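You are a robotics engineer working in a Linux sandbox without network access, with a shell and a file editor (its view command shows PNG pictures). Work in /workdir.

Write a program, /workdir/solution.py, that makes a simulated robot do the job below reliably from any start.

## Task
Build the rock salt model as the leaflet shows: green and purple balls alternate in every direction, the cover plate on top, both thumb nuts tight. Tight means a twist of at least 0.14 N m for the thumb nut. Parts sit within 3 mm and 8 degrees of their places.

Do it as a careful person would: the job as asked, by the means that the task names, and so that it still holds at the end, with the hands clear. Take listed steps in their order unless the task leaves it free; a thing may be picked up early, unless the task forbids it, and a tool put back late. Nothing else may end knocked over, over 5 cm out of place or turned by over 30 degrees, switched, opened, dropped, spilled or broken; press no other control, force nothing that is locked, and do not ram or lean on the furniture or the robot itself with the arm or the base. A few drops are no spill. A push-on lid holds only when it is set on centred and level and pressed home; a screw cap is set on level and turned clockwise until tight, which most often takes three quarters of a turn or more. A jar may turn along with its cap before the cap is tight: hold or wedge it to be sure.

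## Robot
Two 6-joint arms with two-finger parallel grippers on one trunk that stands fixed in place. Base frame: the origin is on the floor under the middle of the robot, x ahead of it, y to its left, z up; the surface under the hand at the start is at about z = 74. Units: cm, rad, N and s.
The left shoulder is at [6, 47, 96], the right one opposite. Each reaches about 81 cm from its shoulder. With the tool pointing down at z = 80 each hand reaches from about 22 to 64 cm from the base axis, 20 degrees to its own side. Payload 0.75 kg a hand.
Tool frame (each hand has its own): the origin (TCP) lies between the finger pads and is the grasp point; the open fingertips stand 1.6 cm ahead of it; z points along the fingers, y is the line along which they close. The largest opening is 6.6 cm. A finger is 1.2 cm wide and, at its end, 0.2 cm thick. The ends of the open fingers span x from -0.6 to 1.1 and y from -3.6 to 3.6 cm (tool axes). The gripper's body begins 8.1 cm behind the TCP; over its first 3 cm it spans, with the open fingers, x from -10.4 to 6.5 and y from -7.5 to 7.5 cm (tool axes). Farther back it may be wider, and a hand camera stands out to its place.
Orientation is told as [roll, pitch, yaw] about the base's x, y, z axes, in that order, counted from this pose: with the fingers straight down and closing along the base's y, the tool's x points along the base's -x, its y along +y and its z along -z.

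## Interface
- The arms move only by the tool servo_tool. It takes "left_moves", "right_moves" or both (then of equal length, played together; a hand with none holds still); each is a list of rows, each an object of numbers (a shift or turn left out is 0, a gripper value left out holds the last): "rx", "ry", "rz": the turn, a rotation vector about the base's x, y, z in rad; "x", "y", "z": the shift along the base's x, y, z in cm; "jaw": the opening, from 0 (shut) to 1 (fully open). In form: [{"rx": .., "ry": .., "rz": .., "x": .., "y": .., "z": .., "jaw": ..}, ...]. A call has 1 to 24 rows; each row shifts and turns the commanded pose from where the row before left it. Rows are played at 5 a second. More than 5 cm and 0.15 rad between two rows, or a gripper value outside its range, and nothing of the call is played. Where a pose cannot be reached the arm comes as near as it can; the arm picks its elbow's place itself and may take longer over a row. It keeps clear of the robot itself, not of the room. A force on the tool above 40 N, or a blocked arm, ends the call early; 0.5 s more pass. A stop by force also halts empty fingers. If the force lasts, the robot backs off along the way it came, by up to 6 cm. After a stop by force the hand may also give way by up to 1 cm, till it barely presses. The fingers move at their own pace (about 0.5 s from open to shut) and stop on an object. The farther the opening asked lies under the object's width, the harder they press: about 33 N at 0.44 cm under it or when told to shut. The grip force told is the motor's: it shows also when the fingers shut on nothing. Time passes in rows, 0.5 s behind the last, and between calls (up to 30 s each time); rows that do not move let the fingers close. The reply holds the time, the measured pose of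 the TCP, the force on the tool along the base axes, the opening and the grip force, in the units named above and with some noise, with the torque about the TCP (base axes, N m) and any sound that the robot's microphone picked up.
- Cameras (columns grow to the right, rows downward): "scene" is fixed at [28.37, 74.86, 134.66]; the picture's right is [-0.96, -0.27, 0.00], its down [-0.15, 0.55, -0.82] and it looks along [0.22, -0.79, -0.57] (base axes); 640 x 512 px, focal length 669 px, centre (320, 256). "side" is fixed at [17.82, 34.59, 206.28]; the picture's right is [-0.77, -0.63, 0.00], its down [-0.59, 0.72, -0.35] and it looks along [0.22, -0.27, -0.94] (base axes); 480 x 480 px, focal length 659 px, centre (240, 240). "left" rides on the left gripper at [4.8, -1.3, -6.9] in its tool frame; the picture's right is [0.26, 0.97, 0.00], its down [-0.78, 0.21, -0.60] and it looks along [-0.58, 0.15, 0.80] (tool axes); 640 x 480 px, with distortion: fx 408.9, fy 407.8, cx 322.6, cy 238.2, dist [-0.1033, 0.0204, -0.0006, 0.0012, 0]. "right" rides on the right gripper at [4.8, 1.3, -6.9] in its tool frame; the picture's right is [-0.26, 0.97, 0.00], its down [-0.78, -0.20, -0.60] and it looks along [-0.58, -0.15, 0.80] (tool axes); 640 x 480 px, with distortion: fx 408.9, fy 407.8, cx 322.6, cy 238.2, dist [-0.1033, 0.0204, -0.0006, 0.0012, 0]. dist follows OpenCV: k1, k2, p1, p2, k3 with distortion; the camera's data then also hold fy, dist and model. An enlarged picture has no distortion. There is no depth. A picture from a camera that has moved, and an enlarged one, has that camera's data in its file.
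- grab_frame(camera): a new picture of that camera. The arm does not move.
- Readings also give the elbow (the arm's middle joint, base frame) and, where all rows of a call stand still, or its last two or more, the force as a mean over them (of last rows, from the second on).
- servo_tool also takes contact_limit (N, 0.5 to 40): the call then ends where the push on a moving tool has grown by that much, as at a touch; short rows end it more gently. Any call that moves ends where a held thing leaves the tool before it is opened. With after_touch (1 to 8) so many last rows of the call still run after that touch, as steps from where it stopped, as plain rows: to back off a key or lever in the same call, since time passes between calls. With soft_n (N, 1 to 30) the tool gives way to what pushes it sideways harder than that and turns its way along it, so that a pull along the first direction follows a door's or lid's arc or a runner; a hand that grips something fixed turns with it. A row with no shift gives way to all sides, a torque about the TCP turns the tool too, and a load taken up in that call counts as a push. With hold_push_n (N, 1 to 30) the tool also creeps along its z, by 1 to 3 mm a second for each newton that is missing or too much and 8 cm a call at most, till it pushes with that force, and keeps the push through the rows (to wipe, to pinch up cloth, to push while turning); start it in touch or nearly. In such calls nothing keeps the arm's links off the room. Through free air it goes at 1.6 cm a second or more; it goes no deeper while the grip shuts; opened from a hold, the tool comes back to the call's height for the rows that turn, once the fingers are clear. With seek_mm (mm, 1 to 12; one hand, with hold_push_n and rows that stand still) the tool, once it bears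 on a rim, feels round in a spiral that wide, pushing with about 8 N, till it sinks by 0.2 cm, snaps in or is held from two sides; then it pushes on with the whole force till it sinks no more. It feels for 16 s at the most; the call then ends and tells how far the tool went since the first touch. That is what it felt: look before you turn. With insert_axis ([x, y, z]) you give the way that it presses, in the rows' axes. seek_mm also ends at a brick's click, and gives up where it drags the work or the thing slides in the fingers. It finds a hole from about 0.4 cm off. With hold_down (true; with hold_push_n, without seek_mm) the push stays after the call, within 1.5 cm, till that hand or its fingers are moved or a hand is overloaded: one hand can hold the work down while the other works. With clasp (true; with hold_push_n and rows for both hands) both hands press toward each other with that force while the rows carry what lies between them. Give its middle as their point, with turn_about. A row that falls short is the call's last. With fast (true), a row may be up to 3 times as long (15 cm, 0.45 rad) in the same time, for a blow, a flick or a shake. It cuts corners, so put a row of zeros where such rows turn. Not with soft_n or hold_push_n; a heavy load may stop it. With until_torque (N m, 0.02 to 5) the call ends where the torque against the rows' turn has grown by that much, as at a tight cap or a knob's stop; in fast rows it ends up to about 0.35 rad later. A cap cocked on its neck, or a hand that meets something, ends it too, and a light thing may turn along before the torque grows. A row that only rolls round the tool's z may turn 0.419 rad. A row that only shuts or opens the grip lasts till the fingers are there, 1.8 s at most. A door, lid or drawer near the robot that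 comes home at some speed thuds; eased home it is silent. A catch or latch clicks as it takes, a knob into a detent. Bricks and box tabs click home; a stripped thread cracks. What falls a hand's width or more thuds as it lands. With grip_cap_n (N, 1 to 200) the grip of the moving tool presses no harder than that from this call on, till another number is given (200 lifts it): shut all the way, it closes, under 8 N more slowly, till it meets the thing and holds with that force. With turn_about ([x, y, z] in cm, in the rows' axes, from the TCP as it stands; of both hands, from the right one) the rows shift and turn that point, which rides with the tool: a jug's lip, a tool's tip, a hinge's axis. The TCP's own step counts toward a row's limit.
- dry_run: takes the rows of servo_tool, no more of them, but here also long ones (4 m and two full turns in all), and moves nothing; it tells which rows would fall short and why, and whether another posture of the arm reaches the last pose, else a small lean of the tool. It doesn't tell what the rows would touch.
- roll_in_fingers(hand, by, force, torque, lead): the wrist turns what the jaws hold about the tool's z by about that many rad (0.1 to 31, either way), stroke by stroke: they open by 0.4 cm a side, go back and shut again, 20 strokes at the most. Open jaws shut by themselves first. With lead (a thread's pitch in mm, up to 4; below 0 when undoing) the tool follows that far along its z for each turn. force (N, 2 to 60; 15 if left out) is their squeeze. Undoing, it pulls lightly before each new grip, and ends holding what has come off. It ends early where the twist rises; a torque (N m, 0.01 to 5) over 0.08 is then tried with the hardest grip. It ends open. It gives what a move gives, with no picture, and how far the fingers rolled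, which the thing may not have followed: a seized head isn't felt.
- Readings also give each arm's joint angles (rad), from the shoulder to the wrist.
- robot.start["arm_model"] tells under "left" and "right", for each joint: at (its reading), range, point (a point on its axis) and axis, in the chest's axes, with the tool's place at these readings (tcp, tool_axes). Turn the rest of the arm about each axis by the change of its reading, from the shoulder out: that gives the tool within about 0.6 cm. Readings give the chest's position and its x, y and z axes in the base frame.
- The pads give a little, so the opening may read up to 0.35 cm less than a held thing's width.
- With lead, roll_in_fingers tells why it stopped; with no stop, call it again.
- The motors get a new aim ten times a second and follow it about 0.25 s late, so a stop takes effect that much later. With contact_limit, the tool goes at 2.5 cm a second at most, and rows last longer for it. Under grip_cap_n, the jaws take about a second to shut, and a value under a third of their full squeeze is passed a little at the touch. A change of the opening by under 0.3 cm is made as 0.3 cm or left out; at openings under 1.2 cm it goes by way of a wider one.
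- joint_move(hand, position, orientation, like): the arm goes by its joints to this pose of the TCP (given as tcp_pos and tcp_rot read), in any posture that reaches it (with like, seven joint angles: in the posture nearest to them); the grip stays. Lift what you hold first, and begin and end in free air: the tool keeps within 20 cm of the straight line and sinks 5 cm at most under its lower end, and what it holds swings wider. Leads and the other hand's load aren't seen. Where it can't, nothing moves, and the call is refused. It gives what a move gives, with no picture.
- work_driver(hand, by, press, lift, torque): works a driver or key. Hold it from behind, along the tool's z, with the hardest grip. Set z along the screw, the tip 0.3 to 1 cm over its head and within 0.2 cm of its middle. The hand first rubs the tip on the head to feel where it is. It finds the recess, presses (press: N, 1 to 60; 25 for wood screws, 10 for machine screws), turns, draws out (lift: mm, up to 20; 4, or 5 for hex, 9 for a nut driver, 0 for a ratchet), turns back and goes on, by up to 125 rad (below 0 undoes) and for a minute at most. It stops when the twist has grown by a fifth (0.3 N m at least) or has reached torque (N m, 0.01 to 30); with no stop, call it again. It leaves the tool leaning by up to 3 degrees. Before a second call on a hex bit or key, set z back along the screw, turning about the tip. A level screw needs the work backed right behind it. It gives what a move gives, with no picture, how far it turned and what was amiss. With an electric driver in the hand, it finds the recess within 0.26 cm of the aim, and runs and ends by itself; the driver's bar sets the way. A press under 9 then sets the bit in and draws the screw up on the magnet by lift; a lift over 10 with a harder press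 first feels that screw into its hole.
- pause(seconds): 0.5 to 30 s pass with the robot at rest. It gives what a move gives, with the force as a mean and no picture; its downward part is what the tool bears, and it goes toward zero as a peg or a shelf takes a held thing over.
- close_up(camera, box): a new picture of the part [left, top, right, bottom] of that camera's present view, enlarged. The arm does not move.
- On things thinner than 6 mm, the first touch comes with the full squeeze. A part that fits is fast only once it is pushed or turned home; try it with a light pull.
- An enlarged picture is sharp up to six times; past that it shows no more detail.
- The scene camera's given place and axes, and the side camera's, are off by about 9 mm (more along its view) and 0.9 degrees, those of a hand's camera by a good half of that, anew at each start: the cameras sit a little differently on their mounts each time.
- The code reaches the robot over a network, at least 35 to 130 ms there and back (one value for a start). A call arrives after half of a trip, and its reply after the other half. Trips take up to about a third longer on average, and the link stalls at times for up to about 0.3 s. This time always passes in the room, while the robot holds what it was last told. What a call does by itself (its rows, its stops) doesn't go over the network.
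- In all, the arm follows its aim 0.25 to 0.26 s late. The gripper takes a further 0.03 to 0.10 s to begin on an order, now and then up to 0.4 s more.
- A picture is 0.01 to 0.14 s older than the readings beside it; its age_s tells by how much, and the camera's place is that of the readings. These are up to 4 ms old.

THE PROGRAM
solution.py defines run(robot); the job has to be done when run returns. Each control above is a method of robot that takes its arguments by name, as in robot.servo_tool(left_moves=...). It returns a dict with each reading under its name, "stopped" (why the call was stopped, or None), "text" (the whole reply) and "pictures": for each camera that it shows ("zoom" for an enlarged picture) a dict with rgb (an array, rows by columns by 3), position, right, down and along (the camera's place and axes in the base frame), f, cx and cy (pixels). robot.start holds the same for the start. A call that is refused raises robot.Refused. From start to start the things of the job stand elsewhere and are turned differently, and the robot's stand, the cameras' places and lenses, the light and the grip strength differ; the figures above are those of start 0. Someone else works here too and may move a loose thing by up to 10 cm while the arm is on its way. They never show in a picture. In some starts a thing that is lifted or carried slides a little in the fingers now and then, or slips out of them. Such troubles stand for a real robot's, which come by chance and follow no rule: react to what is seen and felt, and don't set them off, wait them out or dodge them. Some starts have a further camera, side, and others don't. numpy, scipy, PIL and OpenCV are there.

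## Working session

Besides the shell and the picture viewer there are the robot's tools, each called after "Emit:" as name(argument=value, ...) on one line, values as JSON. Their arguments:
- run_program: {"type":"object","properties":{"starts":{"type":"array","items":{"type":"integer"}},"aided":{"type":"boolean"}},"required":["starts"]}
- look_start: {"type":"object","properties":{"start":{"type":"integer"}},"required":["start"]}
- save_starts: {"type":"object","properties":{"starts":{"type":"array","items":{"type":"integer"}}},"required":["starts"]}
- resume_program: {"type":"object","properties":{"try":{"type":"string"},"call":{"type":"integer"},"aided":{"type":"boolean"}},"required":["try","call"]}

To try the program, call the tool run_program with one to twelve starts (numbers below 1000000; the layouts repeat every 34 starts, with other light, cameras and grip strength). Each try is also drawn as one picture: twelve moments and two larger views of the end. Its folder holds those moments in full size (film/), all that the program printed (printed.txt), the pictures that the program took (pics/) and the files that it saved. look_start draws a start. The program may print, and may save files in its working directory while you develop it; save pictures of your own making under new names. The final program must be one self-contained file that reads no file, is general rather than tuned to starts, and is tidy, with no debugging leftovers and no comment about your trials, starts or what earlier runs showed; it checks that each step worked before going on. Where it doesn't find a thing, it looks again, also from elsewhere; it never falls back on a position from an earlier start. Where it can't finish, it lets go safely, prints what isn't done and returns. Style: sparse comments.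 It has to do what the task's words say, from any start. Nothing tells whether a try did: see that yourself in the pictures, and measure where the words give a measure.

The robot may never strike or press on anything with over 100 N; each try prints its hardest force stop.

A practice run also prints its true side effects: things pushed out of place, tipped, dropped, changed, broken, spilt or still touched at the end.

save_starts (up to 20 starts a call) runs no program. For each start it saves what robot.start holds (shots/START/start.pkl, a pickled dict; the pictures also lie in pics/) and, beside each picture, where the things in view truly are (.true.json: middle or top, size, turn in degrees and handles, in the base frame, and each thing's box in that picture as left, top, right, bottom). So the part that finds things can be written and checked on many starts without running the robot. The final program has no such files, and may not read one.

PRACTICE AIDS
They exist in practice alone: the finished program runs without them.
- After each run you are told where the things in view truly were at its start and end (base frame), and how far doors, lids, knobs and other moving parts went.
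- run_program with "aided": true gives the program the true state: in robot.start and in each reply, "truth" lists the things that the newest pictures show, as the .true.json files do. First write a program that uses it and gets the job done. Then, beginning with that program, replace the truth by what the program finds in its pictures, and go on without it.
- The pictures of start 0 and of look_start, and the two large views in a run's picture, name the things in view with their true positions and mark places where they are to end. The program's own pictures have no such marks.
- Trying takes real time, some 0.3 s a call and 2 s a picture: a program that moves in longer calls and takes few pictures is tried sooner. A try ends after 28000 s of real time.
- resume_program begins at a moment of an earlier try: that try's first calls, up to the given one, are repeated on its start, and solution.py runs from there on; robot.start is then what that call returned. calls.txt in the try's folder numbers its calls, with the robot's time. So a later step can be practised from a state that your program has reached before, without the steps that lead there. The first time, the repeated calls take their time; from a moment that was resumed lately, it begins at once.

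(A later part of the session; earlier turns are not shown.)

```bash
cd /workdir && wc -l src/*.py && cat src/50_job.py
```

```text
  253 src/10_arm.py
   74 src/20_view.py
  244 src/25_things.py
   86 src/30_balls.py
  310 src/40_hand.py
  675 src/50_job.py
 1642 total


class Worker(Hand):
    """A hand that finds, fetches and fits the parts."""

    # The fingertips' lowest corner in the tool frame when the hand leans forward, and when it leans back.
    TIP, HEEL = np.array([.815, 0, 1.555]), np.array([-.167, 0, 1.552])
    BODY = np.array([*itertools.product((-2, 2), np.linspace(-7.5, 7.5, 7), (-8.1, -11)),
                     *itertools.product((-4, 0, 3.5, 6.5), (-4, -2, 0, 2, 4), (-8.1, -11, -14, -17, -20))])
    CRUISE, PLATFORM = 18.5, 17.
    CARRY_FORCE, SPIN_FORCE, FULL_FORCE = 20, 10, 200
    TURN_TILT = 43 * DEG
    TIGHT = .06

    def __init__(self, robot, side, progress):
        super().__init__(robot, side)
        self.progress = progress
        self.balls, self.disturbed, self.stand = [], False, None
        self.board = self.pose()[0]
        self.origin, self.failed_takes = None, []

    def travel(self, p, R, gap=None, height=CRUISE):
        """Goes up, across and down."""
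        level, (at, axes) = self.table + height, self.pose()
        stops = [(np.r_[at[:2], level], axes)] * int(at[2] < level - 1)
        stops += [(np.r_[p[:2], max(p[2], level)], R)] + [(p, R)] * int(p[2] < level)
        path = [self.q]
        for place, axes in stops:
            path += self.line(self.within_reach(place, axes), axes, path[-1], 3.5)
        return self.follow(path[1:], gap)

    def observe(self, target, tilt, distance, swing=0, roll=0, height=CRUISE):
        p, R = self.vantage(target, self.bearing(target) + swing * DEG, tilt * DEG, distance, roll * DEG)
        self.travel(np.r_[p[:2], max(p[2], self.table + height)], R, height=height)
        return self.look()

    def park(self):
        azimuth = self.bearing(self.board)
        self.travel(np.r_[(self.board - 6 * heading(azimuth))[:2], self.table + self.CRUISE], attitude(azimuth, .45))

    def scan(self, spot, first=None):
        """Looks over the table within reach till `spot` finds something in a picture."""
        places = [self.shoulder + reach * heading(-self.sign * inward * DEG)
                  for reach, inward in itertools.product((62, 53, 70, 43, 33), (42, 20, 0, 62))]
        if first is not None:
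            places.insert(0, first + 4 * heading(self.bearing(first)))
        for place in places:
            found = spot(self.observe(np.r_[place[:2], self.table + 2], 12, 27))
            if found:
                return found

    def survey(self):
        """Calibrates the arm and its camera on the balls of its side and on the stand."""
        self.cal, self.table, self.seen, self.balls = np.zeros_like(self.cal), 74., [], []

        def own(balls):
            return [ball for ball in balls if ball.p[1] * self.sign > 0]

        def spot(view):
            return own(ball for ball, _ in self.spot_balls(self.place_camera(view), 5))

        view = self.look()
        self.find_fingers(view)
        self.note_fingers(view)
        self.adjust()
        near, balls = spot(view) or self.scan(spot), []
        if not near:
            raise Failed(f"the {self.side} hand sees no balls on its side")
        for i, (swing, tilt, roll, distance) in enumerate([(0, 5, 0, 27), (-25, 15, -25, 24), (35, 30, 0, 22),
                                                           (20, 5, 25, 21), (45, 28, -20, 19), (-35, 30, 25, 22)]):
            self.board = np.r_[np.mean([ball.p[:2] for ball in near], 0), self.table + 3]
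            view = self.observe(self.board, tilt, distance, self.sign * swing, roll, 11 if i else self.CRUISE)
            self.note_fingers(view)
            self.note_balls(view, balls, 4 if i < 3 else 2)
            self.adjust()
            near = own(balls) or near
        self.balls = own(balls)
        self.find_stand()
        for swing, tilt, distance, height in [(0, 15, 25, 3), (-25, 25, 20, 5), (0, 32, 14, 9),
                                              (-45, 40, 13, 10), (40, 40, 13, 10)]:
            view = self.observe(self.stand.p + UP * height, tilt, distance, swing, height=16.5)
            self.search(view, self.stand, .6, .05)
            share, rows = self.fit(view, self.stand, [1, .1, .1, 1e-4])
            if share < .55:
                return False
            self.seen.append((view.q, self.stand, rows))
            left_over = self.adjust()
        return left_over < .4

    def find_stand(self):
        def spot(view):
            return self.spot_stand(view, self.progress)

        stand = self.stand
        for _ in range(3):
            stand = self.scan(spot, stand and stand.p)
            closer = stand and spot(self.observe(stand.p + UP * 4, 15, 25))
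            if closer:
                if self.stand:
                    closer.pose[3] = self.stand.pose[3] + wrap(closer.pose[3] - self.stand.pose[3], np.pi)
                self.stand = closer
                return
        raise Failed(f"the {self.side} hand doesn't find the stand")

    def sight_stand(self, view):
        return self.sight(view, self.stand, .6, [.2, .05, .02, 1e-4], np.arange(-4, 5, 2) * DEG)

    def stand_moved(self, view):
        """Whether the little that shows of the stand speaks against its known place."""
        stand = Stand(self.stand.p, self.stand.pose[3], self.progress)
        return len(self.outline(view, stand)) > 20 and self.fit(view, stand, [.2, .05, .02, 1e-4], (8, 4, 2))[0] < .3

    def find_ball(self, colour):
        """The nearest ball of a colour. Once one has gone astray, each is looked for anew, and so is its bore."""
        def spot(view):
            self.balls = [ball for ball, _ in self.spot_balls(view, 1)
                          if norm((ball.p - self.shoulder)[:2]) < 74 and norm((ball.p - self.stand.p)[:2]) > 4]
            return [ball for ball in self.balls if ball.colour == colour]

        balls = [ball for ball in self.balls if ball.colour == colour and not self.disturbed]
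        balls = balls or self.scan(spot, self.origin[0] if self.origin else self.board)
        if not balls:
            return None
        ball = min(balls, key=lambda ball: norm(ball.p - self.shoulder))
        self.balls.remove(ball)
        if self.disturbed:
            # A bore that shows from none of these places leans away from the robot.
            ball.pose[4:] = np.cross(UP, heading(self.bearing(ball.p)))[:2] * 45 * DEG
            for swing, tilt in (0, 0), (50, 35), (-50, 35), (0, 35):
                view = self.observe(ball.p, tilt, 25, swing, height=16)
                if self.locate(view, ball) and self.spot_bore(self.zoom(view, ball.p, 200), ball):
                    break
        return ball

    def find_plate(self):
        plate = self.scan(self.spot_plate, self.origin and self.origin[0])
        return plate and (self.spot_plate(self.observe(plate.p, 20, 25, height=16)) or plate)

    def find_nut(self, swings):
        """Looks for a loose nut within reach: on the table, a board or the stand's base, then on the plate."""
        tried = [self.nut(corner).p for corner in self.progress.nuts]

        def spot(view, floors=self.table + np.array([0, Nut.BOARD, Stand.rest])):
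            level = np.mean(floors) + 1
            for point in self.spot_brass(view, level):
                if norm((point - self.shoulder)[:2]) > 76 or any(norm(point - other) < 1.8 for other in tried):
                    continue
                tried.append(point)
                for swing in swings:
                    view = self.observe(point, 20, 25, swing * self.sign, height=16)
                    for place in [p for p in self.spot_brass(view, level) if norm(p - point) < 2.5][:1]:
                        nut = self.spot_nut(self.zoom(view, place, 160), place, floors)
                        if nut:
                            return nut

        top = self.stand.p + UP * Stand.PLATE_TOP
        return self.scan(spot, self.origin and self.origin[0]) or spot(self.observe(top, 15, 22), top[2:])

    def locate(self, view, thing):
        """Corrects the place of a loose part. Returns whether it is about where it was."""
        if not isinstance(thing, Ball):
            return self.sight(view, thing, 1.5, [.3, .1, .05, thing.wobble()], np.arange(-9, 10, 3) * DEG)
        place = self.sight_ball(view, thing, 2.5)
        if place is not None:
            level = self.table + min(thing.rest, thing.under, key=lambda height: abs(self.table + height - place[2]))
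            thing.pose[:3] = view.p + (place - view.p) * (level - view.p[2]) / (place - view.p)[2]
        return place is not None

    def clearance(self, p, R):
        """How near the gripper's body comes to the model or the robot's platform on its way down to a pose."""
        body = self.BODY @ R.T + p
        centres, radii = map(np.array, zip(*self.stand.spheres()))
        to_model = norm(np.maximum(body[:, None] - centres, [-np.inf, -np.inf, 0])) - radii
        return np.min(body[body[:, 2] < self.table + 10, 0] - self.PLATFORM, initial=to_model.min())

    def strain(self, p, R):
        """How awkward a pose is: near a straight wrist, near the arm's full stretch, or crowded."""
        q = self.posture(p, R)
        return (100 * max(0, .36 - q[4]) ** 2 + max(0, abs(q[3]) - 1.8) + max(0, self.stretch(p, R) - 56.3) ** 2
                + 1.5 * max(0, 3 - self.clearance(p, R)) ** 2)

    def reluctance(self, place, R):
        """How awkward it is to bring the fingertips to a place.

        The gripper's body keeps off other balls and off the things beside the work. A way that has failed is shunned.
        """
        p = place - R @ self.tip(R)
        body = self.BODY @ R.T + p
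        bumps = sum(norm(body - ball.p).min() < ball.radius + 1.5 for ball in self.balls)
        beside = (body[:, 1] * self.sign).max() - max(place[1] * self.sign + 8, self.board[1] * self.sign + 10)
        failures = sum(norm(place - at) < 1.5 and abs(R[:, 1] @ axes[:, 1]) > .92 for at, axes in self.failed_takes)
        return self.strain(p, R) + 2 * (bumps + failures) + 3 * max(beside, 0)

    def plan(self, thing, corner):
        """Tool axes for taking a part, and for fitting it so that it is level."""
        tip = self.stand.world(self.stand.tip(corner)) + UP * 2
        quarters = np.arange(-1, 2) * np.pi / 2
        if isinstance(thing, Plate):
            takes, fits = (wrap(item.pose[3], np.pi / 2) + quarters for item in (thing, self.stand))
        else:
            takes, fits = np.arange(-100, 101, 10) * DEG, [self.bearing(tip)]
        # The plate and the nuts are reached over the emptied peg board, where there is room for the gripper's body.
        best = 0 if isinstance(thing, Ball) else azimuth_of(thing.p - self.board)
        plans = []
        for azimuth, tilt in itertools.product(takes, np.arange(24, 47, 2) * DEG):
            take = attitude(azimuth, tilt)
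            level = rot(-np.r_[thing.pose[4:], 0]) @ take
            lean = np.arccos(-level[2, 2])
            cost = self.reluctance(thing.handle(), take) + .5 * abs(azimuth - best)
            cost += lean + 10 * abs(lean - np.clip(lean, 24 * DEG, 46 * DEG)) + 20 * level[2, 1] ** 2
            for fit in [rot(UP * (turn - azimuth_of(level[:, 2]))) @ level for turn in fits]:
                plans.append((cost + self.strain(tip - fit @ self.TIP, fit), take, fit))
        return min(plans, key=lambda plan: plan[0])[1:]

    def holding(self):
        return .55 * self.load.width < self.gap < self.load.width + .2

    def tip(self, R):
        return self.TIP if R[2, 0] < 0 else self.HEEL

    def pick(self, thing, R):
        """Takes a part and lifts it clear. Returns whether that worked."""
        def goal(height):
            return np.r_[thing.handle()[:2], max(thing.handle()[2], self.table + .3) + height]

        opening, tip, turn = min(thing.width + 1.5, MAX_GAP), self.tip(R), thing.pose[3]
        lookouts = [goal(4.5) - 3 * R[:, 2] * [1, 1, 0] + side * R[:, 1] - R @ tip for side in (0, -1, 1)]
        lookout = max(lookouts, key=lambda p: min(self.clearance(p, R), 2))
        self.failed_takes.append((thing.handle(), R))
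        if min(self.clearance(p, R) for p in (lookout, goal(0) - R @ tip)) < 0:
            return False
        if self.travel(lookout, R, opening) or not self.locate(self.look(), thing):
            return False
        if isinstance(thing, Plate):
            R = rot(UP * wrap(thing.pose[3] - turn, np.pi / 2)) @ R
        # A ledge beside the part may hold a finger up, so after the first try a higher grip will do.
        for allowed in (.4, .7, .7):
            self.move(goal(2.5) - R @ tip, R, 1.5)
            self.line_up(tip, goal(2.5), R, .15)
            self.sink(2.5, 1.)
            there = self.locate(self.look(), thing)
            p, axes = self.pose()
            miss = p + axes @ tip - goal(0)
            if there and norm(miss / [.4, .4, allowed if miss[2] > 0 else .4]) < 1:
                self.jaws(0, self.CARRY_FORCE)
                self.load, self.origin, self.failed_takes = thing, (p, axes), []
                self.grip = axes.T @ (thing.p - p) * [1, 0, 1], axes.T @ thing.R
                if self.holding():
                    self.move(p + UP * 3, R, 1.2)
                return self.holding()
            self.move(p + UP * 2.5, R, 1.5)
            if not there or miss[2] > .7:
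                break
        return False

    def sight_load(self, view):
        """Measures how the load lies in the fingers. Returns whether it could."""
        load, (p, R) = self.load, self.pose()
        if not self.holding():
            return False
        if isinstance(load, Ball):
            place = self.sight_ball(view, load, 1.5)
            load.pose[:3] = load.p if place is None else place
        else:
            if isinstance(load, Nut):
                view = self.zoom(view, load.middle(), 200)
            # Seen edge-on, the whole top would fit any one straight edge, so such turns are left out.
            turns = [turn for turn in np.arange(-20, 21, 4) * DEG
                     if rot(R[:, 1] * turn) @ load.R[:, 2] @ unit(view.p - load.p) > .1]
            if not self.sight(view, load, .8, [.15, .15, .03, .03], turns, R[:, [2, 0, 1]]):
                return False
        self.grip = R.T @ (load.p - p), R.T @ load.R
        return True

    def entry(self, corner, R):
        """Where the load meets the rod's tip, and the tool axes near `R` that set it level and square."""
        pose = Thing(np.zeros(3))
        pose.put(np.zeros(3), R @ self.grip[1])
        square = wrap(self.stand.pose[3] - pose.pose[3], np.pi / 2) if isinstance(self.load, Plate) else 0
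        return (self.stand.world(self.stand.tip(corner)) + UP * self.load.under,
                rot(UP * square) @ rot(-np.r_[pose.pose[4:], 0]) @ R)

    def insert(self, entry):
        """Lowers the load onto the tip, step by step as it goes in. Returns whether it is on."""
        load = self.load
        room = Nut.FREE if isinstance(load, Nut) else 1.
< truncated lines 294-358 >
            self.release()

    def put_back(self):
        if self.load and self.holding():
            self.set_down(*self.origin)
        if self.load:
            self.jaws(self.load.width + 1.5)
        self.load = None

    def roll_over(self, thing):
        """Brings a ball or a nut that has tumbled nearer to upright, on the free table by the robot.

        Between taking it and setting it down the hand changes its lean, and the part rolls with it.
        """
        inward, outward = -self.sign * DEG, self.bearing(self.stand.p)
        spot = np.r_[(self.shoulder + 45 * heading(outward + 13 * inward))[:2], self.table + thing.width / 2 + .1]
        easiest = heading(outward + 83 * inward)

        def options(place, tilts):
            turns = [attitude(self.bearing(place) + swing * inward, tilt * DEG)
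                     for swing, tilt in itertools.product(range(-100, 101, 10), tilts)]
            return [(self.reluctance(place, R), R) for R in turns]

        def cost(take, put):
            axis = take[1].T @ thing.R[:, 2]
            askew, after = np.arcsin(min(abs(axis[1]), norm(axis[::2]))), put[1] @ axis
            if isinstance(thing, Ball):
                return take[0] + put[0] + 3 * norm(np.cross(after, UP))
            left_to_do = 2 * (1 - after[2]) if after[2] > .85 else 3 - 2 * abs(after @ easiest) + max(-after[2], 0)
            return take[0] + put[0] + 8 * askew ** 2 + left_to_do

        takes = options(thing.handle(), (-25, 25, 45) if norm(thing.p - spot) < 6 else (25, 35, 45))
        puts = options(spot, (-25, -10, 5, 25, 45))
        (_, take), (_, put) = min(itertools.product(takes, puts), key=lambda pair: cost(*pair))
        if self.pick(thing, take):
            self.origin = spot - put @ (self.grip[0] - self.grip[1][:, 2] * thing.MIDDLE), put
        self.put_back()

    def confirm(self, corner):
        """Whether the last ball on this rod shows at its seat."""
        stack = self.progress.stacks[corner]
        seat = self.stand.rod(corner, Stand.FIRST_LEVEL + (len(stack) - 1) * Stand.LEVEL)
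        for swing in (0, 30, -30):
            view = self.observe(self.stand.p + UP * 5, 24, 22, swing)
            if not self.sight_stand(view):
                self.find_stand()
                continue
            eye, radius = (view.p - self.stand.p) @ self.stand.R, Ball.RADIUS[stack[-1]]
            toward = unit(eye - seat)
            points = seat + radius * np.concatenate([np.cos(a) * toward + np.sin(a) * around(toward, 16)
                                                     for a in (.3, .6, .9)])
            points = points[visible(eye, points, [ball for ball in self.stand.balls() if norm(ball[0] - seat) > .1])]
            local = view.local(self.stand.world(points))
            pixels = view.pixels(local[self.unhidden(view, local)])
            mask = colour_mask(view, stack[-1]).astype(np.float32)
            if len(pixels) > 10 and view.sample(pixels, mask).mean() > .6:
                return True
        return False

    def add(self, thing, corner):
        take, fit = self.plan(thing, corner)
        if isinstance(thing, Plate):
            # The plate will hide the stand, so the stand is sighted first, from the same posture.
            for _ in range(2):
                self.travel(self.stand.world(self.stand.tip(corner)) + UP * 1.8 - fit @ self.TIP, fit)
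                if self.sight_stand(self.look()):
                    break
                self.find_stand()
        done = self.pick(thing, take) and self.thread(corner, fit)
        self.put_back()
        return done

    def add_ball(self, colour, corner):
        """Returns whether this hand found a ball and set it on the rod."""
        for _ in range(10):
            ball = self.find_ball(colour)
            if not ball:
                break
            if not ball.upright():
                self.roll_over(ball)
            elif self.add(ball, corner):
                self.progress.stacks[corner].append(colour)
                if self.confirm(corner):
                    self.park()
                    return True
                self.progress.stacks[corner].pop()
            self.disturbed = True
        self.park()
        return False

    def add_plate(self):
        for _ in range(4):
            plate = self.find_plate()
            if plate and self.add(plate, (0, 0)):
                self.progress.covered = True
                if any(self.sight_stand(self.observe(self.stand.p + UP * Stand.PLATE_TOP, 35, 13, swing))
                       for swing in (0, 25)):
                    return
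                self.progress.covered = False
        raise Failed("the cover plate isn't on the stand")

    def add_nut(self, corner):
        """Returns whether this hand found a nut and set it on the rod."""
        for attempt in range(10):
            nut = self.find_nut(np.roll([0, 35, -25], -attempt))
            if not nut:
                break
            if not nut.upright():
                self.roll_over(nut)
            elif self.add(nut, corner):
                self.progress.nuts[corner] = Stand.THREAD_TIP - Stand.PLATE_TOP + Nut.under - Nut.FREE
                return True
        self.park()
        return False

    def nut(self, corner):
        return Nut(self.stand.world(self.stand.rod(corner, Stand.PLATE_TOP + self.progress.nuts[corner])))

    def sweep(self, corner):
        """The azimuths from which this hand can hold a nut, clear of the other one."""
        grip = self.nut(corner).p - UP * Nut.TURN_DEPTH
        others = [unit(self.nut(other).p - grip) for other in self.progress.nuts if other != corner]
        return [a for a in self.bearing(grip) + np.arange(-45, 46, 3) * DEG
                if self.stretch(grip - attitude(a, self.TURN_TILT) @ self.TIP, attitude(a, self.TURN_TILT)) < 57.3
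                and all(heading(a) @ other > -.5 for other in others)]

    def arc(self, grips, azimuths, rows):
        """Joint readings that swing the leaning hand round its fingertips, from one place and azimuth to another."""
        turns = [(t, attitude(azimuths[0] + t * (azimuths[1] - azimuths[0]), self.TURN_TILT)) for t in eased(rows)]
        return [self.posture(grips[0] + t * (grips[1] - grips[0]) - R @ self.TIP, R) for t, R in turns]

    def fingertips(self):
        p, R = self.pose()
        return p + R @ self.TIP

    def twist(self):
        return self.torque[2] - np.cross(self.fingertips() - self.pose()[0], self.force)[2] / 100

    def sight_nut(self, view, corner):
        """Measures a nut's height over the plate. Returns where to hold it, or None if it isn't where it was."""
        if self.sight_stand(view):
            nut = self.nut(corner)
            if self.sight(view, nut, .4, [.06, .1, 1e-4, 1e-4], axes=np.eye(3)[:, [2, 0, 1]]):
                self.progress.nuts[corner] = nut.p[2] - self.stand.p[2] - Stand.PLATE_TOP
                return nut.p - UP * Nut.TURN_DEPTH

    def straddle(self, corner):
        """Sets the open fingers round a nut, at the start of the sweep. Returns whether the nut is there."""
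        for swing in (20, 0, -20):
            grip = self.sight_nut(self.observe(self.nut(corner).p - UP, 42, 12, swing, height=16.5), corner)
            if grip is not None:
                R = attitude(max(self.sweep(corner)), self.TURN_TILT)
                self.travel(grip + UP * 3 - R @ self.TIP, R, Nut.width + 2, 16.5)
                self.move(grip + UP * 2 - R @ self.TIP, R, 1.)
                self.line_up(self.TIP, grip + UP * 2, R, .15)
                self.sink(1.7)
                return True
            self.find_stand()
        return False

    def strokes(self, corner):
        """Turns a nut clockwise by swinging the leaning hand round its axis. Yields the twist of each stroke.

        The swing is rehearsed with open fingers till it runs true, lest it lift the nut or drag the stand.
        Ends when the hand has to be set on anew.
        """
        sweep = self.sweep(corner)
        knots = np.linspace(max(sweep), min(sweep), 5)
        wind_up, at = knots[0] + 7 * DEG, knots[0]
        self.learn(1)
        grips = np.tile(self.fingertips(), (5, 1))
        last, lean, true, misses = grips[0].copy(), None, False, 0
        while misses < 8:
            back = self.arc([last, grips[0]], [at, wind_up], 16) + self.arc(grips[[0, 0]], [wind_up, knots[0]], 5)
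            places = [None if self.follow(back, learn=0) else self.sight_nut(self.look(), corner)]
            if places[0] is None:
                return
            tips, twists = [self.fingertips()], []
            miss = tips[0] - places[0]
            live = true and norm(miss) < .3
            if live:
                self.jaws(0, self.FULL_FORCE if self.seated(corner) else self.SPIN_FORCE)
                if abs(self.gap + .1 - Nut.width) > .25:
                    return
            course = grips - np.outer(np.arange(5), UP) * .04 * live
            for i in range(4):
                if self.follow(self.arc(course[i:i + 2], knots[i:i + 2], 6), learn=0):
                    return
                tips.append(self.fingertips())
                twists.append(self.twist())
                if lean is None:
                    places.append(self.sight_nut(self.look(), corner))
            last, at = course[-1], knots[-1]
            if lean is None:
                if any(place is None for place in places):
                    return
                lean = np.array(places) - places[0]
            errors = np.array(tips) - tips[0] - lean
            if live:
                self.jaws(Nut.width + 2)
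                misses = 0
                yield np.array(twists)
            else:
                true, misses = norm(errors).max() < .25, misses + 1
                grips -= (.4 if true else .8) * errors
            grips -= (.35 if true else .8) * miss

    def seated(self, corner):
        return self.progress.nuts[corner] < Nut.under + .1

    def nip_up(self, corner):
        """Gives a seated nut a last short turn, eased by the fingertips holding the plate down beside it.

        That leaves it tighter than the pads' friction alone can. Returns whether it was done.
        """
        middle = min(self.sweep(corner)[4:-4], key=lambda a: abs(wrap(a - self.stand.pose[3] + np.pi / 4, np.pi / 2)))
        wind_up, start, end = middle + np.array([19, 12, -12]) * DEG
        self.learn(1)
        last, grip, at = self.fingertips(), self.fingertips(), azimuth_of(self.pose()[1][:, 2])
        for _ in range(5):
            self.follow(self.arc([last, grip], [at, wind_up], 14) + self.arc([grip] * 2, [wind_up, start], 5), learn=0)
            place = self.sight_nut(self.look(), corner)
            if place is None:
                return False
            miss = self.fingertips() - place
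            if norm(miss) < .2:
                break
            last, grip, at = grip, grip - .7 * miss, start
        else:
            return False
        self.jaws(Nut.width + .4)
        self.follow(self.arc([grip, grip - UP], [start] * 2, 6), learn=0)
        done = abs(self.fingertips()[2] - self.stand.p[2] - Stand.PLATE_TOP) < .25
        if done:
            self.jaws(0, self.FULL_FORCE)
            done = not self.follow(self.arc([grip - UP] * 2, [start, end], 8), learn=0)
            self.jaws(Nut.width + .5)
        self.move(self.pose()[0] + UP * 1.5, pace=.5)
        return done

    def tighten(self, corner):
        """Runs a nut down with a light grip and tightens it with the full one. Returns False if it comes off.

        The fingers slip before the thread can strip. The twist is told against that of the free-running strokes.
        """
        free, tight, count = [], 0, 0
        for _ in range(5):
            if not self.straddle(corner):
                return False
            for twists in self.strokes(corner) if tight < 3 else ():
                count += 1
                if self.seated(corner) and len(free) > 2:
                    # After ten strokes from there the thread has no way left, so a smaller rise tells as much.
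                    tight += np.mean(twists - np.median(free, 0)) > self.TIGHT / (1 + (count - len(free) > 10))
                else:
                    free.append(twists)
                if tight == 3 or count > 45:
                    break
            done = tight == 3 and any([self.nip_up(corner), self.nip_up(corner)])
            self.jaws(Nut.width + 2)
            self.move(self.pose()[0] + UP * 4, pace=2.)
            if done:
                return True
            if count > 45 and tight < 3:
                break
        raise Failed("a thumb nut isn't tight")


def prepare(hands):
    for hand in hands:
        hand.stand = hands[0].stand
        if not any(hand.survey() for _ in range(3)):
            raise Failed(f"the {hand.side} hand can't make sense of its pictures")
        hand.park()


def fasten(hands, corner):
    left, right = hands
    progress = right.progress
    for _ in range(3):
        fetcher = next((hand for hand in (right, left, right) if hand.add_nut(corner)), None)
        if not fetcher:
            raise Failed("no thumb nut can be found within reach and set on its rod")
        turner = max(hands, key=lambda hand: len(hand.sweep(corner)) + 2 * (hand is right))
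        if turner is not fetcher:
            fetcher.park()
        tight = turner.tighten(corner)
        turner.park()
        if tight:
            progress.tight.append(corner)
            return
        del progress.nuts[corner]
    raise Failed("a thumb nut doesn't stay on its rod")


def build(hands, progress):
    left, right = hands
    for step, (corners, colour) in enumerate(Stand.STEPS):
        for hand, corner in zip(hands, sorted(corners, key=lambda c: -left.stand.world(left.stand.rod(c))[1])):
            if len(progress.stacks[corner]) <= step // 2:
                other = right if hand is left else left
                if not (hand.add_ball(colour, corner) or other.add_ball(colour, corner)):
                    raise Failed(f"no {colour} ball can be found within reach and set on its rod")
    if not progress.covered:
        right.add_plate()
    for corner in sorted(Stand.THREADED, key=lambda c: -norm(right.stand.world(right.stand.rod(c)) - right.shoulder)):
        if corner not in progress.tight:
            fasten(hands, corner)


def run(robot):
    progress = Progress()
    hands = [Worker(robot, side, progress) for side in ("left", "right")]
    try:
        prepare(hands)
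        build(hands, progress)
        print("The rock salt model is built.")
    except (Failed, robot.Refused, ValueError, cv2.error) as trouble:
        print(f"Not done: {progress.missing()}. Reason: {trouble}.")
        for hand in hands:
            with contextlib.suppress(Failed, robot.Refused):
                hand.put_back()
                hand.jaws(hand.gap + 1)
                hand.park()
```

```bash
cd /workdir && ls runs/063_start703 && cat runs/063_start703/printed.txt | tail -5 && wc -l runs/063_start703/calls.txt && tail -150 runs/063_start703/calls.txt | cut -c1-170 | head -100; ls dev; cat dev/full.py | head -80
```

```text
calls.txt
film
film.png
pics
printed.txt
solution.py
Not done: 1 thumb nuts not tight. Reason: no thumb nut can be found within reach and set on its rod.
1120 runs/063_start703/calls.txt
971 1584.5 s close_up
972 1594.8 s servo_tool
973 1594.8 s grab_frame
974 1596.2 s servo_tool
975 1598.0 s servo_tool
976 1599.8 s servo_tool
977 1601.3 s servo_tool
978 1601.4 s grab_frame
979 1607.0 s servo_tool
980 1607.9 s servo_tool
981 1611.9 s servo_tool
982 1612.0 s grab_frame
983 1614.3 s servo_tool
984 1614.4 s grab_frame
985 1614.6 s close_up
986 1624.1 s servo_tool
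987 1624.2 s grab_frame
988 1625.6 s servo_tool
989 1627.4 s servo_tool
990 1629.1 s servo_tool
991 1630.7 s servo_tool
992 1630.8 s grab_frame
993 1636.3 s servo_tool
994 1637.5 s servo_tool
995 1641.5 s servo_tool
996 1641.6 s grab_frame
997 1643.5 s servo_tool
998 1643.5 s grab_frame
999 1643.7 s close_up
1000 1653.8 s servo_tool
1001 1653.9 s grab_frame
1002 1655.2 s servo_tool
1003 1657.0 s servo_tool
1004 1658.8 s servo_tool
1005 1660.4 s servo_tool
1006 1660.4 s grab_frame
1007 1666.0 s servo_tool
1008 1667.8 s servo_tool
1009 1671.8 s servo_tool
1010 1671.8 s grab_frame
1011 1673.6 s servo_tool
1012 1673.6 s grab_frame
1013 1673.8 s close_up
1014 1683.2 s servo_tool
1015 1683.3 s grab_frame
1016 1684.7 s servo_tool
1017 1686.5 s servo_tool
1018 1688.0 s servo_tool
1019 1688.1 s grab_frame
1020 1693.7 s servo_tool
1021 1694.9 s servo_tool
1022 1698.9 s servo_tool
1023 1699.0 s grab_frame
1024 1701.3 s servo_tool
1025 1701.3 s grab_frame
1026 1701.5 s close_up
1027 1710.2 s servo_tool
1028 1710.3 s grab_frame
1029 1711.7 s servo_tool
1030 1713.4 s servo_tool
1031 1715.2 s servo_tool
1032 1716.8 s servo_tool
1033 1716.8 s grab_frame
1034 1722.4 s servo_tool
1035 1723.4 s servo_tool
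1036 1727.3 s servo_tool
1037 1727.4 s grab_frame
1038 1729.5 s servo_tool
1039 1729.6 s grab_frame
1040 1729.8 s close_up
1041 1739.8 s servo_tool
1042 1739.9 s grab_frame
1043 1741.3 s servo_tool
1044 1743.0 s servo_tool
1045 1744.6 s servo_tool
1046 1744.7 s grab_frame
1047 1750.3 s servo_tool
1048 1751.4 s servo_tool
1049 1755.4 s servo_tool
1050 1755.5 s grab_frame
1051 1757.2 s servo_tool
1052 1757.3 s grab_frame
1053 1757.4 s close_up
1054 1766.5 s servo_tool
1055 1766.5 s grab_frame
1056 1767.9 s servo_tool
1057 1769.7 s servo_tool
1058 1771.3 s servo_tool
1059 1771.3 s grab_frame
1060 1772.7 s servo_tool
1061 1773.7 s servo_tool
1062 1775.5 s servo_tool
1063 1777.1 s servo_tool
1064 1777.2 s grab_frame
1065 1778.6 s servo_tool
1066 1779.5 s servo_tool
1067 1781.4 s servo_tool
1068 1783.2 s servo_tool
1069 1784.9 s servo_tool
1070 1786.5 s servo_tool
30_old.py
a.py
b.py
b1.txt
b2.txt
boretest.py
bset.pkl
bset.py
bt2.py
btest.py
btest_m.pkl
btest_o.pkl
c.py
cal.pkl
cmp.py
e1.py
e10.py
e11.py
e12.py
e13.py
e14.py
e15.py
e16.py
e17.py
e18.py
e19.py
e2.py
e20.py
e21.py
e22.py
e3.py
e30.py
e31.py
e32.py
e33.py
e34.py
e4.py
e5.py
e6.py
e7.py
e8.py
e9.py
empty.py
ev.sh
flip.py
ftest.py
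ftest2.py
ftest3.py
full.py
grid.py
hook.py
kin.py
lab.py
lib0.py
m1.png
mkres.py
mont.py
nfit.py
nset.pkl
nset.py
ntest.py
o1.py
o10.py
o11.py
o2.py
o3.py
o4.py
o5.py
o6.py
o7.py
o8.py
o9.py
off.py
old_sight.py
p1.py
p2.py
p3.py
p4.py
p5.py
p6.py
p7.py
plans.py
q1.py
q10.py
q11.py
q12.py
q13.py
q14.py
q2.py
q20.py
q21.py
q22.py
q23.py
q3.py
q4.py
q5.py
q6.py
q7.py
q8.py
q9.py
res.py
resume.py
rp.py
sets.pkl
show.sh
solution_054.py
solution_060.py
solution_063.py
src_048
src_051
src_054
src_059
src_060
src_063
st.py
st_017_start7.py
st_017_start9.py
st_bare.py
stall.py
stat.py
state.py
t.png
tile.py
tot.py
tw.py
tw2.py
vis.py

def tt(robot, name, p):
    ts = things(robot, name)
    if not ts: return ''
    t = min(ts, key=lambda t: norm(t['centre'] - p))
    return 'T%s y%d t%d' % (t['centre'], t['yaw'], t['tilt'])
def spy(name, before=None, after=None):
    old = getattr(Worker, name)
    def new(self, *a, **k):
        if before: log('#%d' % self.robot.n, self.side[0], name, before(self, *a, **k))
        tag = getattr(self, 'tag', ''); self.tag = name
        r = old(self, *a, **k)
        self.tag = tag
        if after:
            s = after(self, r, *a, **k)
            if s is not None: log('  #%d' % self.robot.n, self.side[0], name, s)
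        return r
    setattr(Worker, name, new)
def azt(R): return '(%d,%d)' % (np.arctan2(R[1, 2], R[0, 2]) / DEG, np.arccos(-R[2, 2]) / DEG)
def kind(t): return type(t).__name__.lower()
spy('survey', after=lambda s, r: (r, len(s.balls), s.cal[:9] / DEG, '%.2f' % s.table, s.stand.pose[:4]))
spy('scan', lambda s, *a: '')
spy('find_stand', after=lambda s, r: s.stand.pose[:4])
spy('plan', after=lambda s, r, t, c: '%s %s %s %s %s' % (getattr(t, 'colour', kind(t)), c, t.p, azt(r[0]), azt(r[1])))
spy('locate', after=lambda s, r, v, t: '%s %s %s miss %s F %s' % (r, t.p, tt(s.robot, kind(t), t.p), s.fingertips() - t.handle(), s.force))
spy('pick', after=lambda s, r, t, R: '%s %s gap %.2f' % (r, azt(R), s.gap))
spy('sight_load', after=lambda s, r, v: '%s grip %s lean %s q %.2f gap %.2f at %s %s' % (r, s.grip[0], s.load.pose[4:] / DEG, getattr(s, 'share', 0), s.gap, (s.load.p - s.stand.p) @ s.stand.R, tt(s.robot, kind(s.load), s.load.p)))
spy('sight_stand', after=lambda s, r, v: None if s.tag == 'sight_nut' and r else '%s q %.2f %s' % (r, s.share, s.stand.pose[:4]))
spy('thread', after=lambda s, r, *a: r)
spy('confirm', after=lambda s, r, *a: r)
spy('sight_nut', after=lambda s, r, v, c: None if r is not None else 'FAIL q %.2f' % s.share)
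spy('tighten', lambda s, c: (c, len(s.sweep(c))), lambda s, r, c: (r, tt(s.robot, 'nut', s.nut(c).p)))
def relyaw(s, c):
    n, p = things(s.robot, 'nut'), things(s.robot, 'plate')
    return [int(x['yaw'] - p[0]['yaw']) for x in sorted(n, key=lambda t: norm(t['centre'] - s.nut(c).p))] if n and p else None
def nipped(s, r, c):
    s.look(); return (r, relyaw(s, c))
spy('nip_up', lambda s, c: relyaw(s, c), nipped)
_strokes = Worker.strokes
def strokes(s, c):
    for tw in _strokes(s, c):
        log('  #%d %s L h %.2f tw %s %s|%s' % (s.robot.n, s.side[0], s.progress.nuts[c], np.round(tw * 100).astype(int).tolist(), tt(s.robot, 'nut', s.nut(c).p), tt(s.robot, 'plate', s.nut(c).p)))
        yield tw
Worker.strokes = strokes
_fit = Hand.fit
def fit(s, *a, **k):
    r = _fit(s, *a, **k); s.share = r[0]; return r
Hand.fit = fit
def tl(n): return int(round(np.arccos(np.clip(n.R[2, 2], -1, 1)) / DEG))
spy('spot_nut', after=lambda s, r, v, p, f: '%s %s' % (r and (r.middle(), tl(r), int(np.arctan2(r.R[1, 2], r.R[0, 2]) / DEG)), tt(s.robot, 'nut', p)))
spy('set_down', lambda s, p, R: (p, azt(R)))
spy('straddle', after=lambda s, r, c: r)
HANDS, STATES = [], {}
_init = Worker.__init__
def init(self, *a):
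    _init(self, *a); HANDS.append(self)
Worker.__init__ = init
def checkpoint(name):
    old = getattr(Worker, name)
    def new(self, *a, **k):
        keep = lambda h: {k: v for k, v in h.__dict__.items() if k in ('cal', 'table', 'drag', 'goal', 'q', 'board', 'origin', 'gap', 'disturbed')}
        STATES[self.robot.n] = pickle.dumps(dict(name=name, side=self.side, args=a, progress=self.progress.__dict__, time=self.robot.time,
            hands={h.side: dict(keep(h), stand=h.stand.pose, balls=[(b.colour, b.p) for b in h.balls]) for h in HANDS}))
        log('#%d CHECK' % self.robot.n, self.side[0], name, a)
        return old(self, *a, **k)
    setattr(Worker, name, new)
for name in ('add_ball', 'add_plate', 'add_nut', 'tighten'): checkpoint(name)
_run = run
def run(robot):
    robot = Tap(robot)
    try: _run(robot)
    finally: dump(robot, states=STATES); log('END', robot.n, robot.time, len(SHOTS))
spy('spot_bore', after=lambda s, r, v, b: '%s %s lean %d to %d %s' % (r, b.p, tl(b), azimuth_of(b.R[:, 2]) / DEG, tt(s.robot, 'ball', b.p)))
spy('roll_over', lambda s, t: kind(t))
```

```bash
cd /workdir && sed -n 290,362p src/50_job.py
```

```text
                return False
            off, depth = (entry - load.p) * [1, 1, 0], entry[2] - load.p[2]
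            if depth > .6 * room and norm(off) < .6:
                return True
            if depth < .12 or norm(off) > .6:
                return False
            if norm(off) > .25:
                self.move(self.pose()[0] + off, pace=.5)
        return False

    def thread(self, corner, R):
        """Sets the load on its rod, or the plate on all four, and lets go. Returns whether that worked."""
        load, approach, found, pushes = self.load, True, False, 0
        shift, shifts = np.zeros(3), itertools.cycle([0, -.12, .12, -.22, .22])
        for _ in range(14):
            entry, R = self.entry(corner, R)
            if approach:
                back = 4 * isinstance(load, Plate) * unit(R[:, 2] * [1, 1, 0])
                self.travel(entry + UP * (3 if back.any() else 1.5) - back - R @ self.grip[0], R)
                view = self.look()
                if not self.sight_load(view):
                    return False
                if isinstance(load, Plate):
                    if self.stand_moved(view):
                        return False
                elif not (self.sight_stand(view) or found):
                    self.find_stand()
                    found = True
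                    continue
                entry, R = self.entry(corner, R)
                self.move(entry + UP * 1.5 - R @ self.grip[0], R, 1.5)
            self.move(entry + shift + UP * .55 - R @ self.grip[0], R, 1.)
            self.line_up(self.grip[0], entry + shift + UP * .55, R, .12 if isinstance(load, Ball) else .08)
            view = self.look()
            if not self.sight_load(view):
                return False
            approach = not (isinstance(load, Plate) or self.sight_stand(view) or found)
            entry = self.entry(corner, R)[0]
            if approach or norm((load.p - entry - shift)[:2]) > (.2 if isinstance(load, Ball) else .13):
                continue
            if self.insert(entry):
                if not isinstance(load, Nut):
                    self.sink(load.p[2] - self.stand.p[2] - (10.3 if isinstance(load, Ball) else Stand.PLATE_TOP))
                self.release()
                return True
            shift, pushes = next(shifts) * unit(R[:, 2] * [1, 1, 0]), pushes + 1
            self.move(self.pose()[0] + UP * 2.5, R, 1.)
            if not self.holding() or pushes == (2 if isinstance(load, Ball) else 6):
                break
        return False

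    def release(self):
        self.jaws(self.load.width + (.8 if isinstance(self.load, Ball) else 1.5))
        self.load = None
        p, R = self.pose()
        self.move(p + UP * 4 - R[:, 2], R, 2.)

    def set_down(self, p, R):
        self.travel(p + UP * 2.5, R)
        if self.holding():
            self.line_up(np.zeros(3), p + UP * 2.5, R, .12)
            self.sink(2.4)
            self.release()

    def put_back(self):
        if self.load and self.holding():
            self.set_down(*self.origin)
        if self.load:
            self.jaws(self.load.width + 1.5)
        self.load = None

    def roll_over(self, thing):
        """Brings a ball or a nut that has tumbled nearer to upright, on the free table by the robot.
```

```bash
cd /workdir && cat dev/mkres.py dev/resume.py dev/hook.py; grep -n CHECK runs/064_start703/log.txt | tail -5; awk '{print}' runs/063_start703/calls.txt | sed -n 690,760p | tr '\n' ';'
```

```text
# usage: mkres.py RUN:CALL ...  -> dev/st.py ; build with dev/hook.py dev/full.py dev/st.py dev/resume.py
import sys,pickle,re,base64,numpy as np
out={}
for arg in sys.argv[1:]:
    run,n,*m=arg.split(':');n=int(n)
    d=pickle.load(open(f'/workdir/runs/{run}/shots.pkl','rb'))
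    if 'states' in d:
        st=pickle.loads(d['states'][int(m[0]) if m else n])
        if m:
            for side,h in st['hands'].items():
                for k in ('q','goal','drag','gap'): h.pop(k)
    else:
        log=open(f'/workdir/runs/{run}/log.txt').read().split('\n');hands={}
        log=[l for l in log if (m:=re.match(r'\s*#(\d+)',l)) and int(m.group(1))<=n]
        for side in ('left','right'):
            s=[s for s in d['shots'] if s['side']==side and s['n']<=n][-1]
            l=[x for x in log if side[0]+' sight_stand True' in x][-1]
            p=[float(x) for x in l.split('[')[-1].strip(']\n ').split()]
            hands[side]=dict(cal=s['cal'],table=s['table'],stand=np.r_[p,0,0],balls=[],board=np.array([47,20 if side=='left' else -20,77.]))
        stacks={c:(['green','purple','green'] if c[0]==c[1] else ['purple','green','purple']) for c in [(1,1),(-1,-1),(-1,1),(1,-1)]}
        st=dict(progress=dict(stacks=stacks,covered=True),hands=hands)
    t=float(open(f'/workdir/runs/{run}/calls.txt').read().split('\n')[n-1].split()[1])
    out[t]=dict(st,n=n,start={k:v for k,v in d['start'].items() if k not in('truth','text')},pics={c:d['pics'][c] for c in('left','right')})
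open('/workdir/dev/st.py','w').write('\n\nSAVED = %r\n'%base64.b64encode(pickle.dumps(out)))

import base64
def prepare(hands):
    for h in hands:
        if h.side not in ST['hands']: continue
        st = dict(ST['hands'][h.side]); pose = st.pop('stand'); balls = st.pop('balls')
        h.stand = Stand(pose[:3], pose[3], h.progress); h.balls = [Ball(c, p) for c, p in balls]
        h.read(NOW); h.goal = h.q
        h.__dict__.update(st)
    hands[0].progress.__dict__.update(ST['progress'])
_run2 = run
def run(robot):
    global ST, NOW
    saved = pickle.loads(base64.b64decode(SAVED)); NOW = robot.start
    ST = saved[min(saved, key=lambda t: abs(t - NOW['time_s']))]
    class Shell:
        start = dict(ST['start'], pictures={c: dict(p, rgb=np.zeros((4, 4, 3))) for c, p in ST['pics'].items()})
        def __getattr__(s, name): return getattr(robot, name)
    Tap.first = ST['n']
    _run2(Shell())


import pickle, time
np.set_printoptions(precision=2, suppress=True, linewidth=200, legacy='1.25')
LOG = open('log.txt', 'w')
SHOTS = []
def log(*a):
    print(*a, file=LOG, flush=True)
class Tap:
    def __init__(s, robot):
        s.robot = robot; s.start = robot.start; s.Refused = robot.Refused; s.n = getattr(Tap, "first", 0); s.truth = robot.start.get('truth'); s.time = 0
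    def __getattr__(s, name):
        def call(**kw):
            r = getattr(s.robot, name)(**kw); s.n += 1
            if r.get('truth'): s.truth = r['truth']
            s.time = r.get('time_s', s.time); s.last = r
            if r.get('stopped'): log('  #%d STOP' % s.n, r['stopped'])
            if 'sound' in r.get('text', '').lower() or 'heard' in r.get('text', '').lower(): log('  #%d TEXT' % s.n, [l for l in r['text'].split('\n') if 'sound' in l.lower() or 'heard' in l.lower()])
            return r
        return call
def things(robot, name):
    t = robot.truth; t = t['things'] if isinstance(t, dict) else t
    return [x for x in t or [] if name in x['name']]
_look = Hand.look
def look(self, *a, **k):
    v = _look(self, *a, **k); v.n = self.robot.n
    pic = list(self.robot.last['pictures'].values())[0]
    SHOTS.append(dict(n=v.n, side=self.side, q=v.q, gap=v.gap, cal=self.cal.copy(), table=self.table, tag=getattr(self, 'tag', ''), truth=self.robot.truth,
                      pic={k: x for k, x in pic.items() if k != 'rgb'}))
    return v
Hand.look = look
def dump(robot, **more):
    pickle.dump(dict(start={k: v for k, v in robot.start.items() if k != 'pictures'}, pics={c: {k: x for k, x in p.items() if k != 'rgb'} for c, p in robot.start['pictures'].items()}, shots=SHOTS, **more), open('shots.pkl', 'wb'))
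166:#355 CHECK r add_plate ()
178:#385 CHECK r add_nut ((1, 1),)
191:#414 CHECK l tighten ((1, 1),)
225:#703 CHECK r add_nut ((-1, -1),)
243:#747 CHECK r tighten ((-1, -1),)
690 1127.8 s servo_tool;691 1129.5 s servo_tool;692 1130.5 s servo_tool;693 1132.7 s servo_tool;694 1133.7 s servo_tool;695 1135.5 s servo_tool;696 1139.9 s servo_tool;697 1139.9 s grab_frame;698 1144.4 s servo_tool;699 1144.5 s grab_frame;700 1145.3 s servo_tool;701 1147.1 s servo_tool;702 1148.0 s servo_tool;703 1150.2 s servo_tool;704 1151.5 s servo_tool;705 1153.3 s servo_tool;706 1154.3 s servo_tool;707 1155.6 s servo_tool;708 1158.2 s servo_tool;709 1160.4 s servo_tool;710 1160.5 s grab_frame;711 1162.4 s servo_tool;712 1162.4 s grab_frame;713 1162.6 s close_up;714 1171.5 s servo_tool;715 1171.6 s grab_frame;716 1175.7 s servo_tool;717 1175.7 s grab_frame;718 1178.3 s servo_tool;719 1178.3 s grab_frame;720 1178.5 s close_up;721 1187.6 s servo_tool;722 1187.7 s grab_frame;723 1189.1 s servo_tool;724 1190.8 s servo_tool;725 1192.6 s servo_tool;726 1194.2 s servo_tool;727 1194.2 s grab_frame;728 1195.8 s servo_tool;729 1196.8 s servo_tool;730 1198.6 s servo_tool;731 1200.1 s servo_tool;732 1200.2 s grab_frame;733 1201.6 s servo_tool;734 1202.6 s servo_tool;735 1204.3 s servo_tool;736 1205.9 s servo_tool;737 1206.0 s grab_frame;738 1207.4 s servo_tool;739 1211.6 s servo_tool;740 1211.6 s grab_frame;741 1213.6 s servo_tool;742 1213.6 s grab_frame;743 1213.8 s close_up;744 1223.4 s servo_tool;745 1223.4 s grab_frame;746 1224.8 s servo_tool;747 1226.6 s servo_tool;748 1228.4 s servo_tool;749 1230.0 s servo_tool;750 1230.0 s grab_frame;751 1231.4 s servo_tool;752 1232.4 s servo_tool;753 1234.1 s servo_tool;754 1235.9 s servo_tool;755 1237.5 s servo_tool;756 1237.5 s grab_frame;757 1238.9 s servo_tool;758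 1239.9 s servo_tool;759 1241.7 s servo_tool;760 1243.5 s servo_tool;
```

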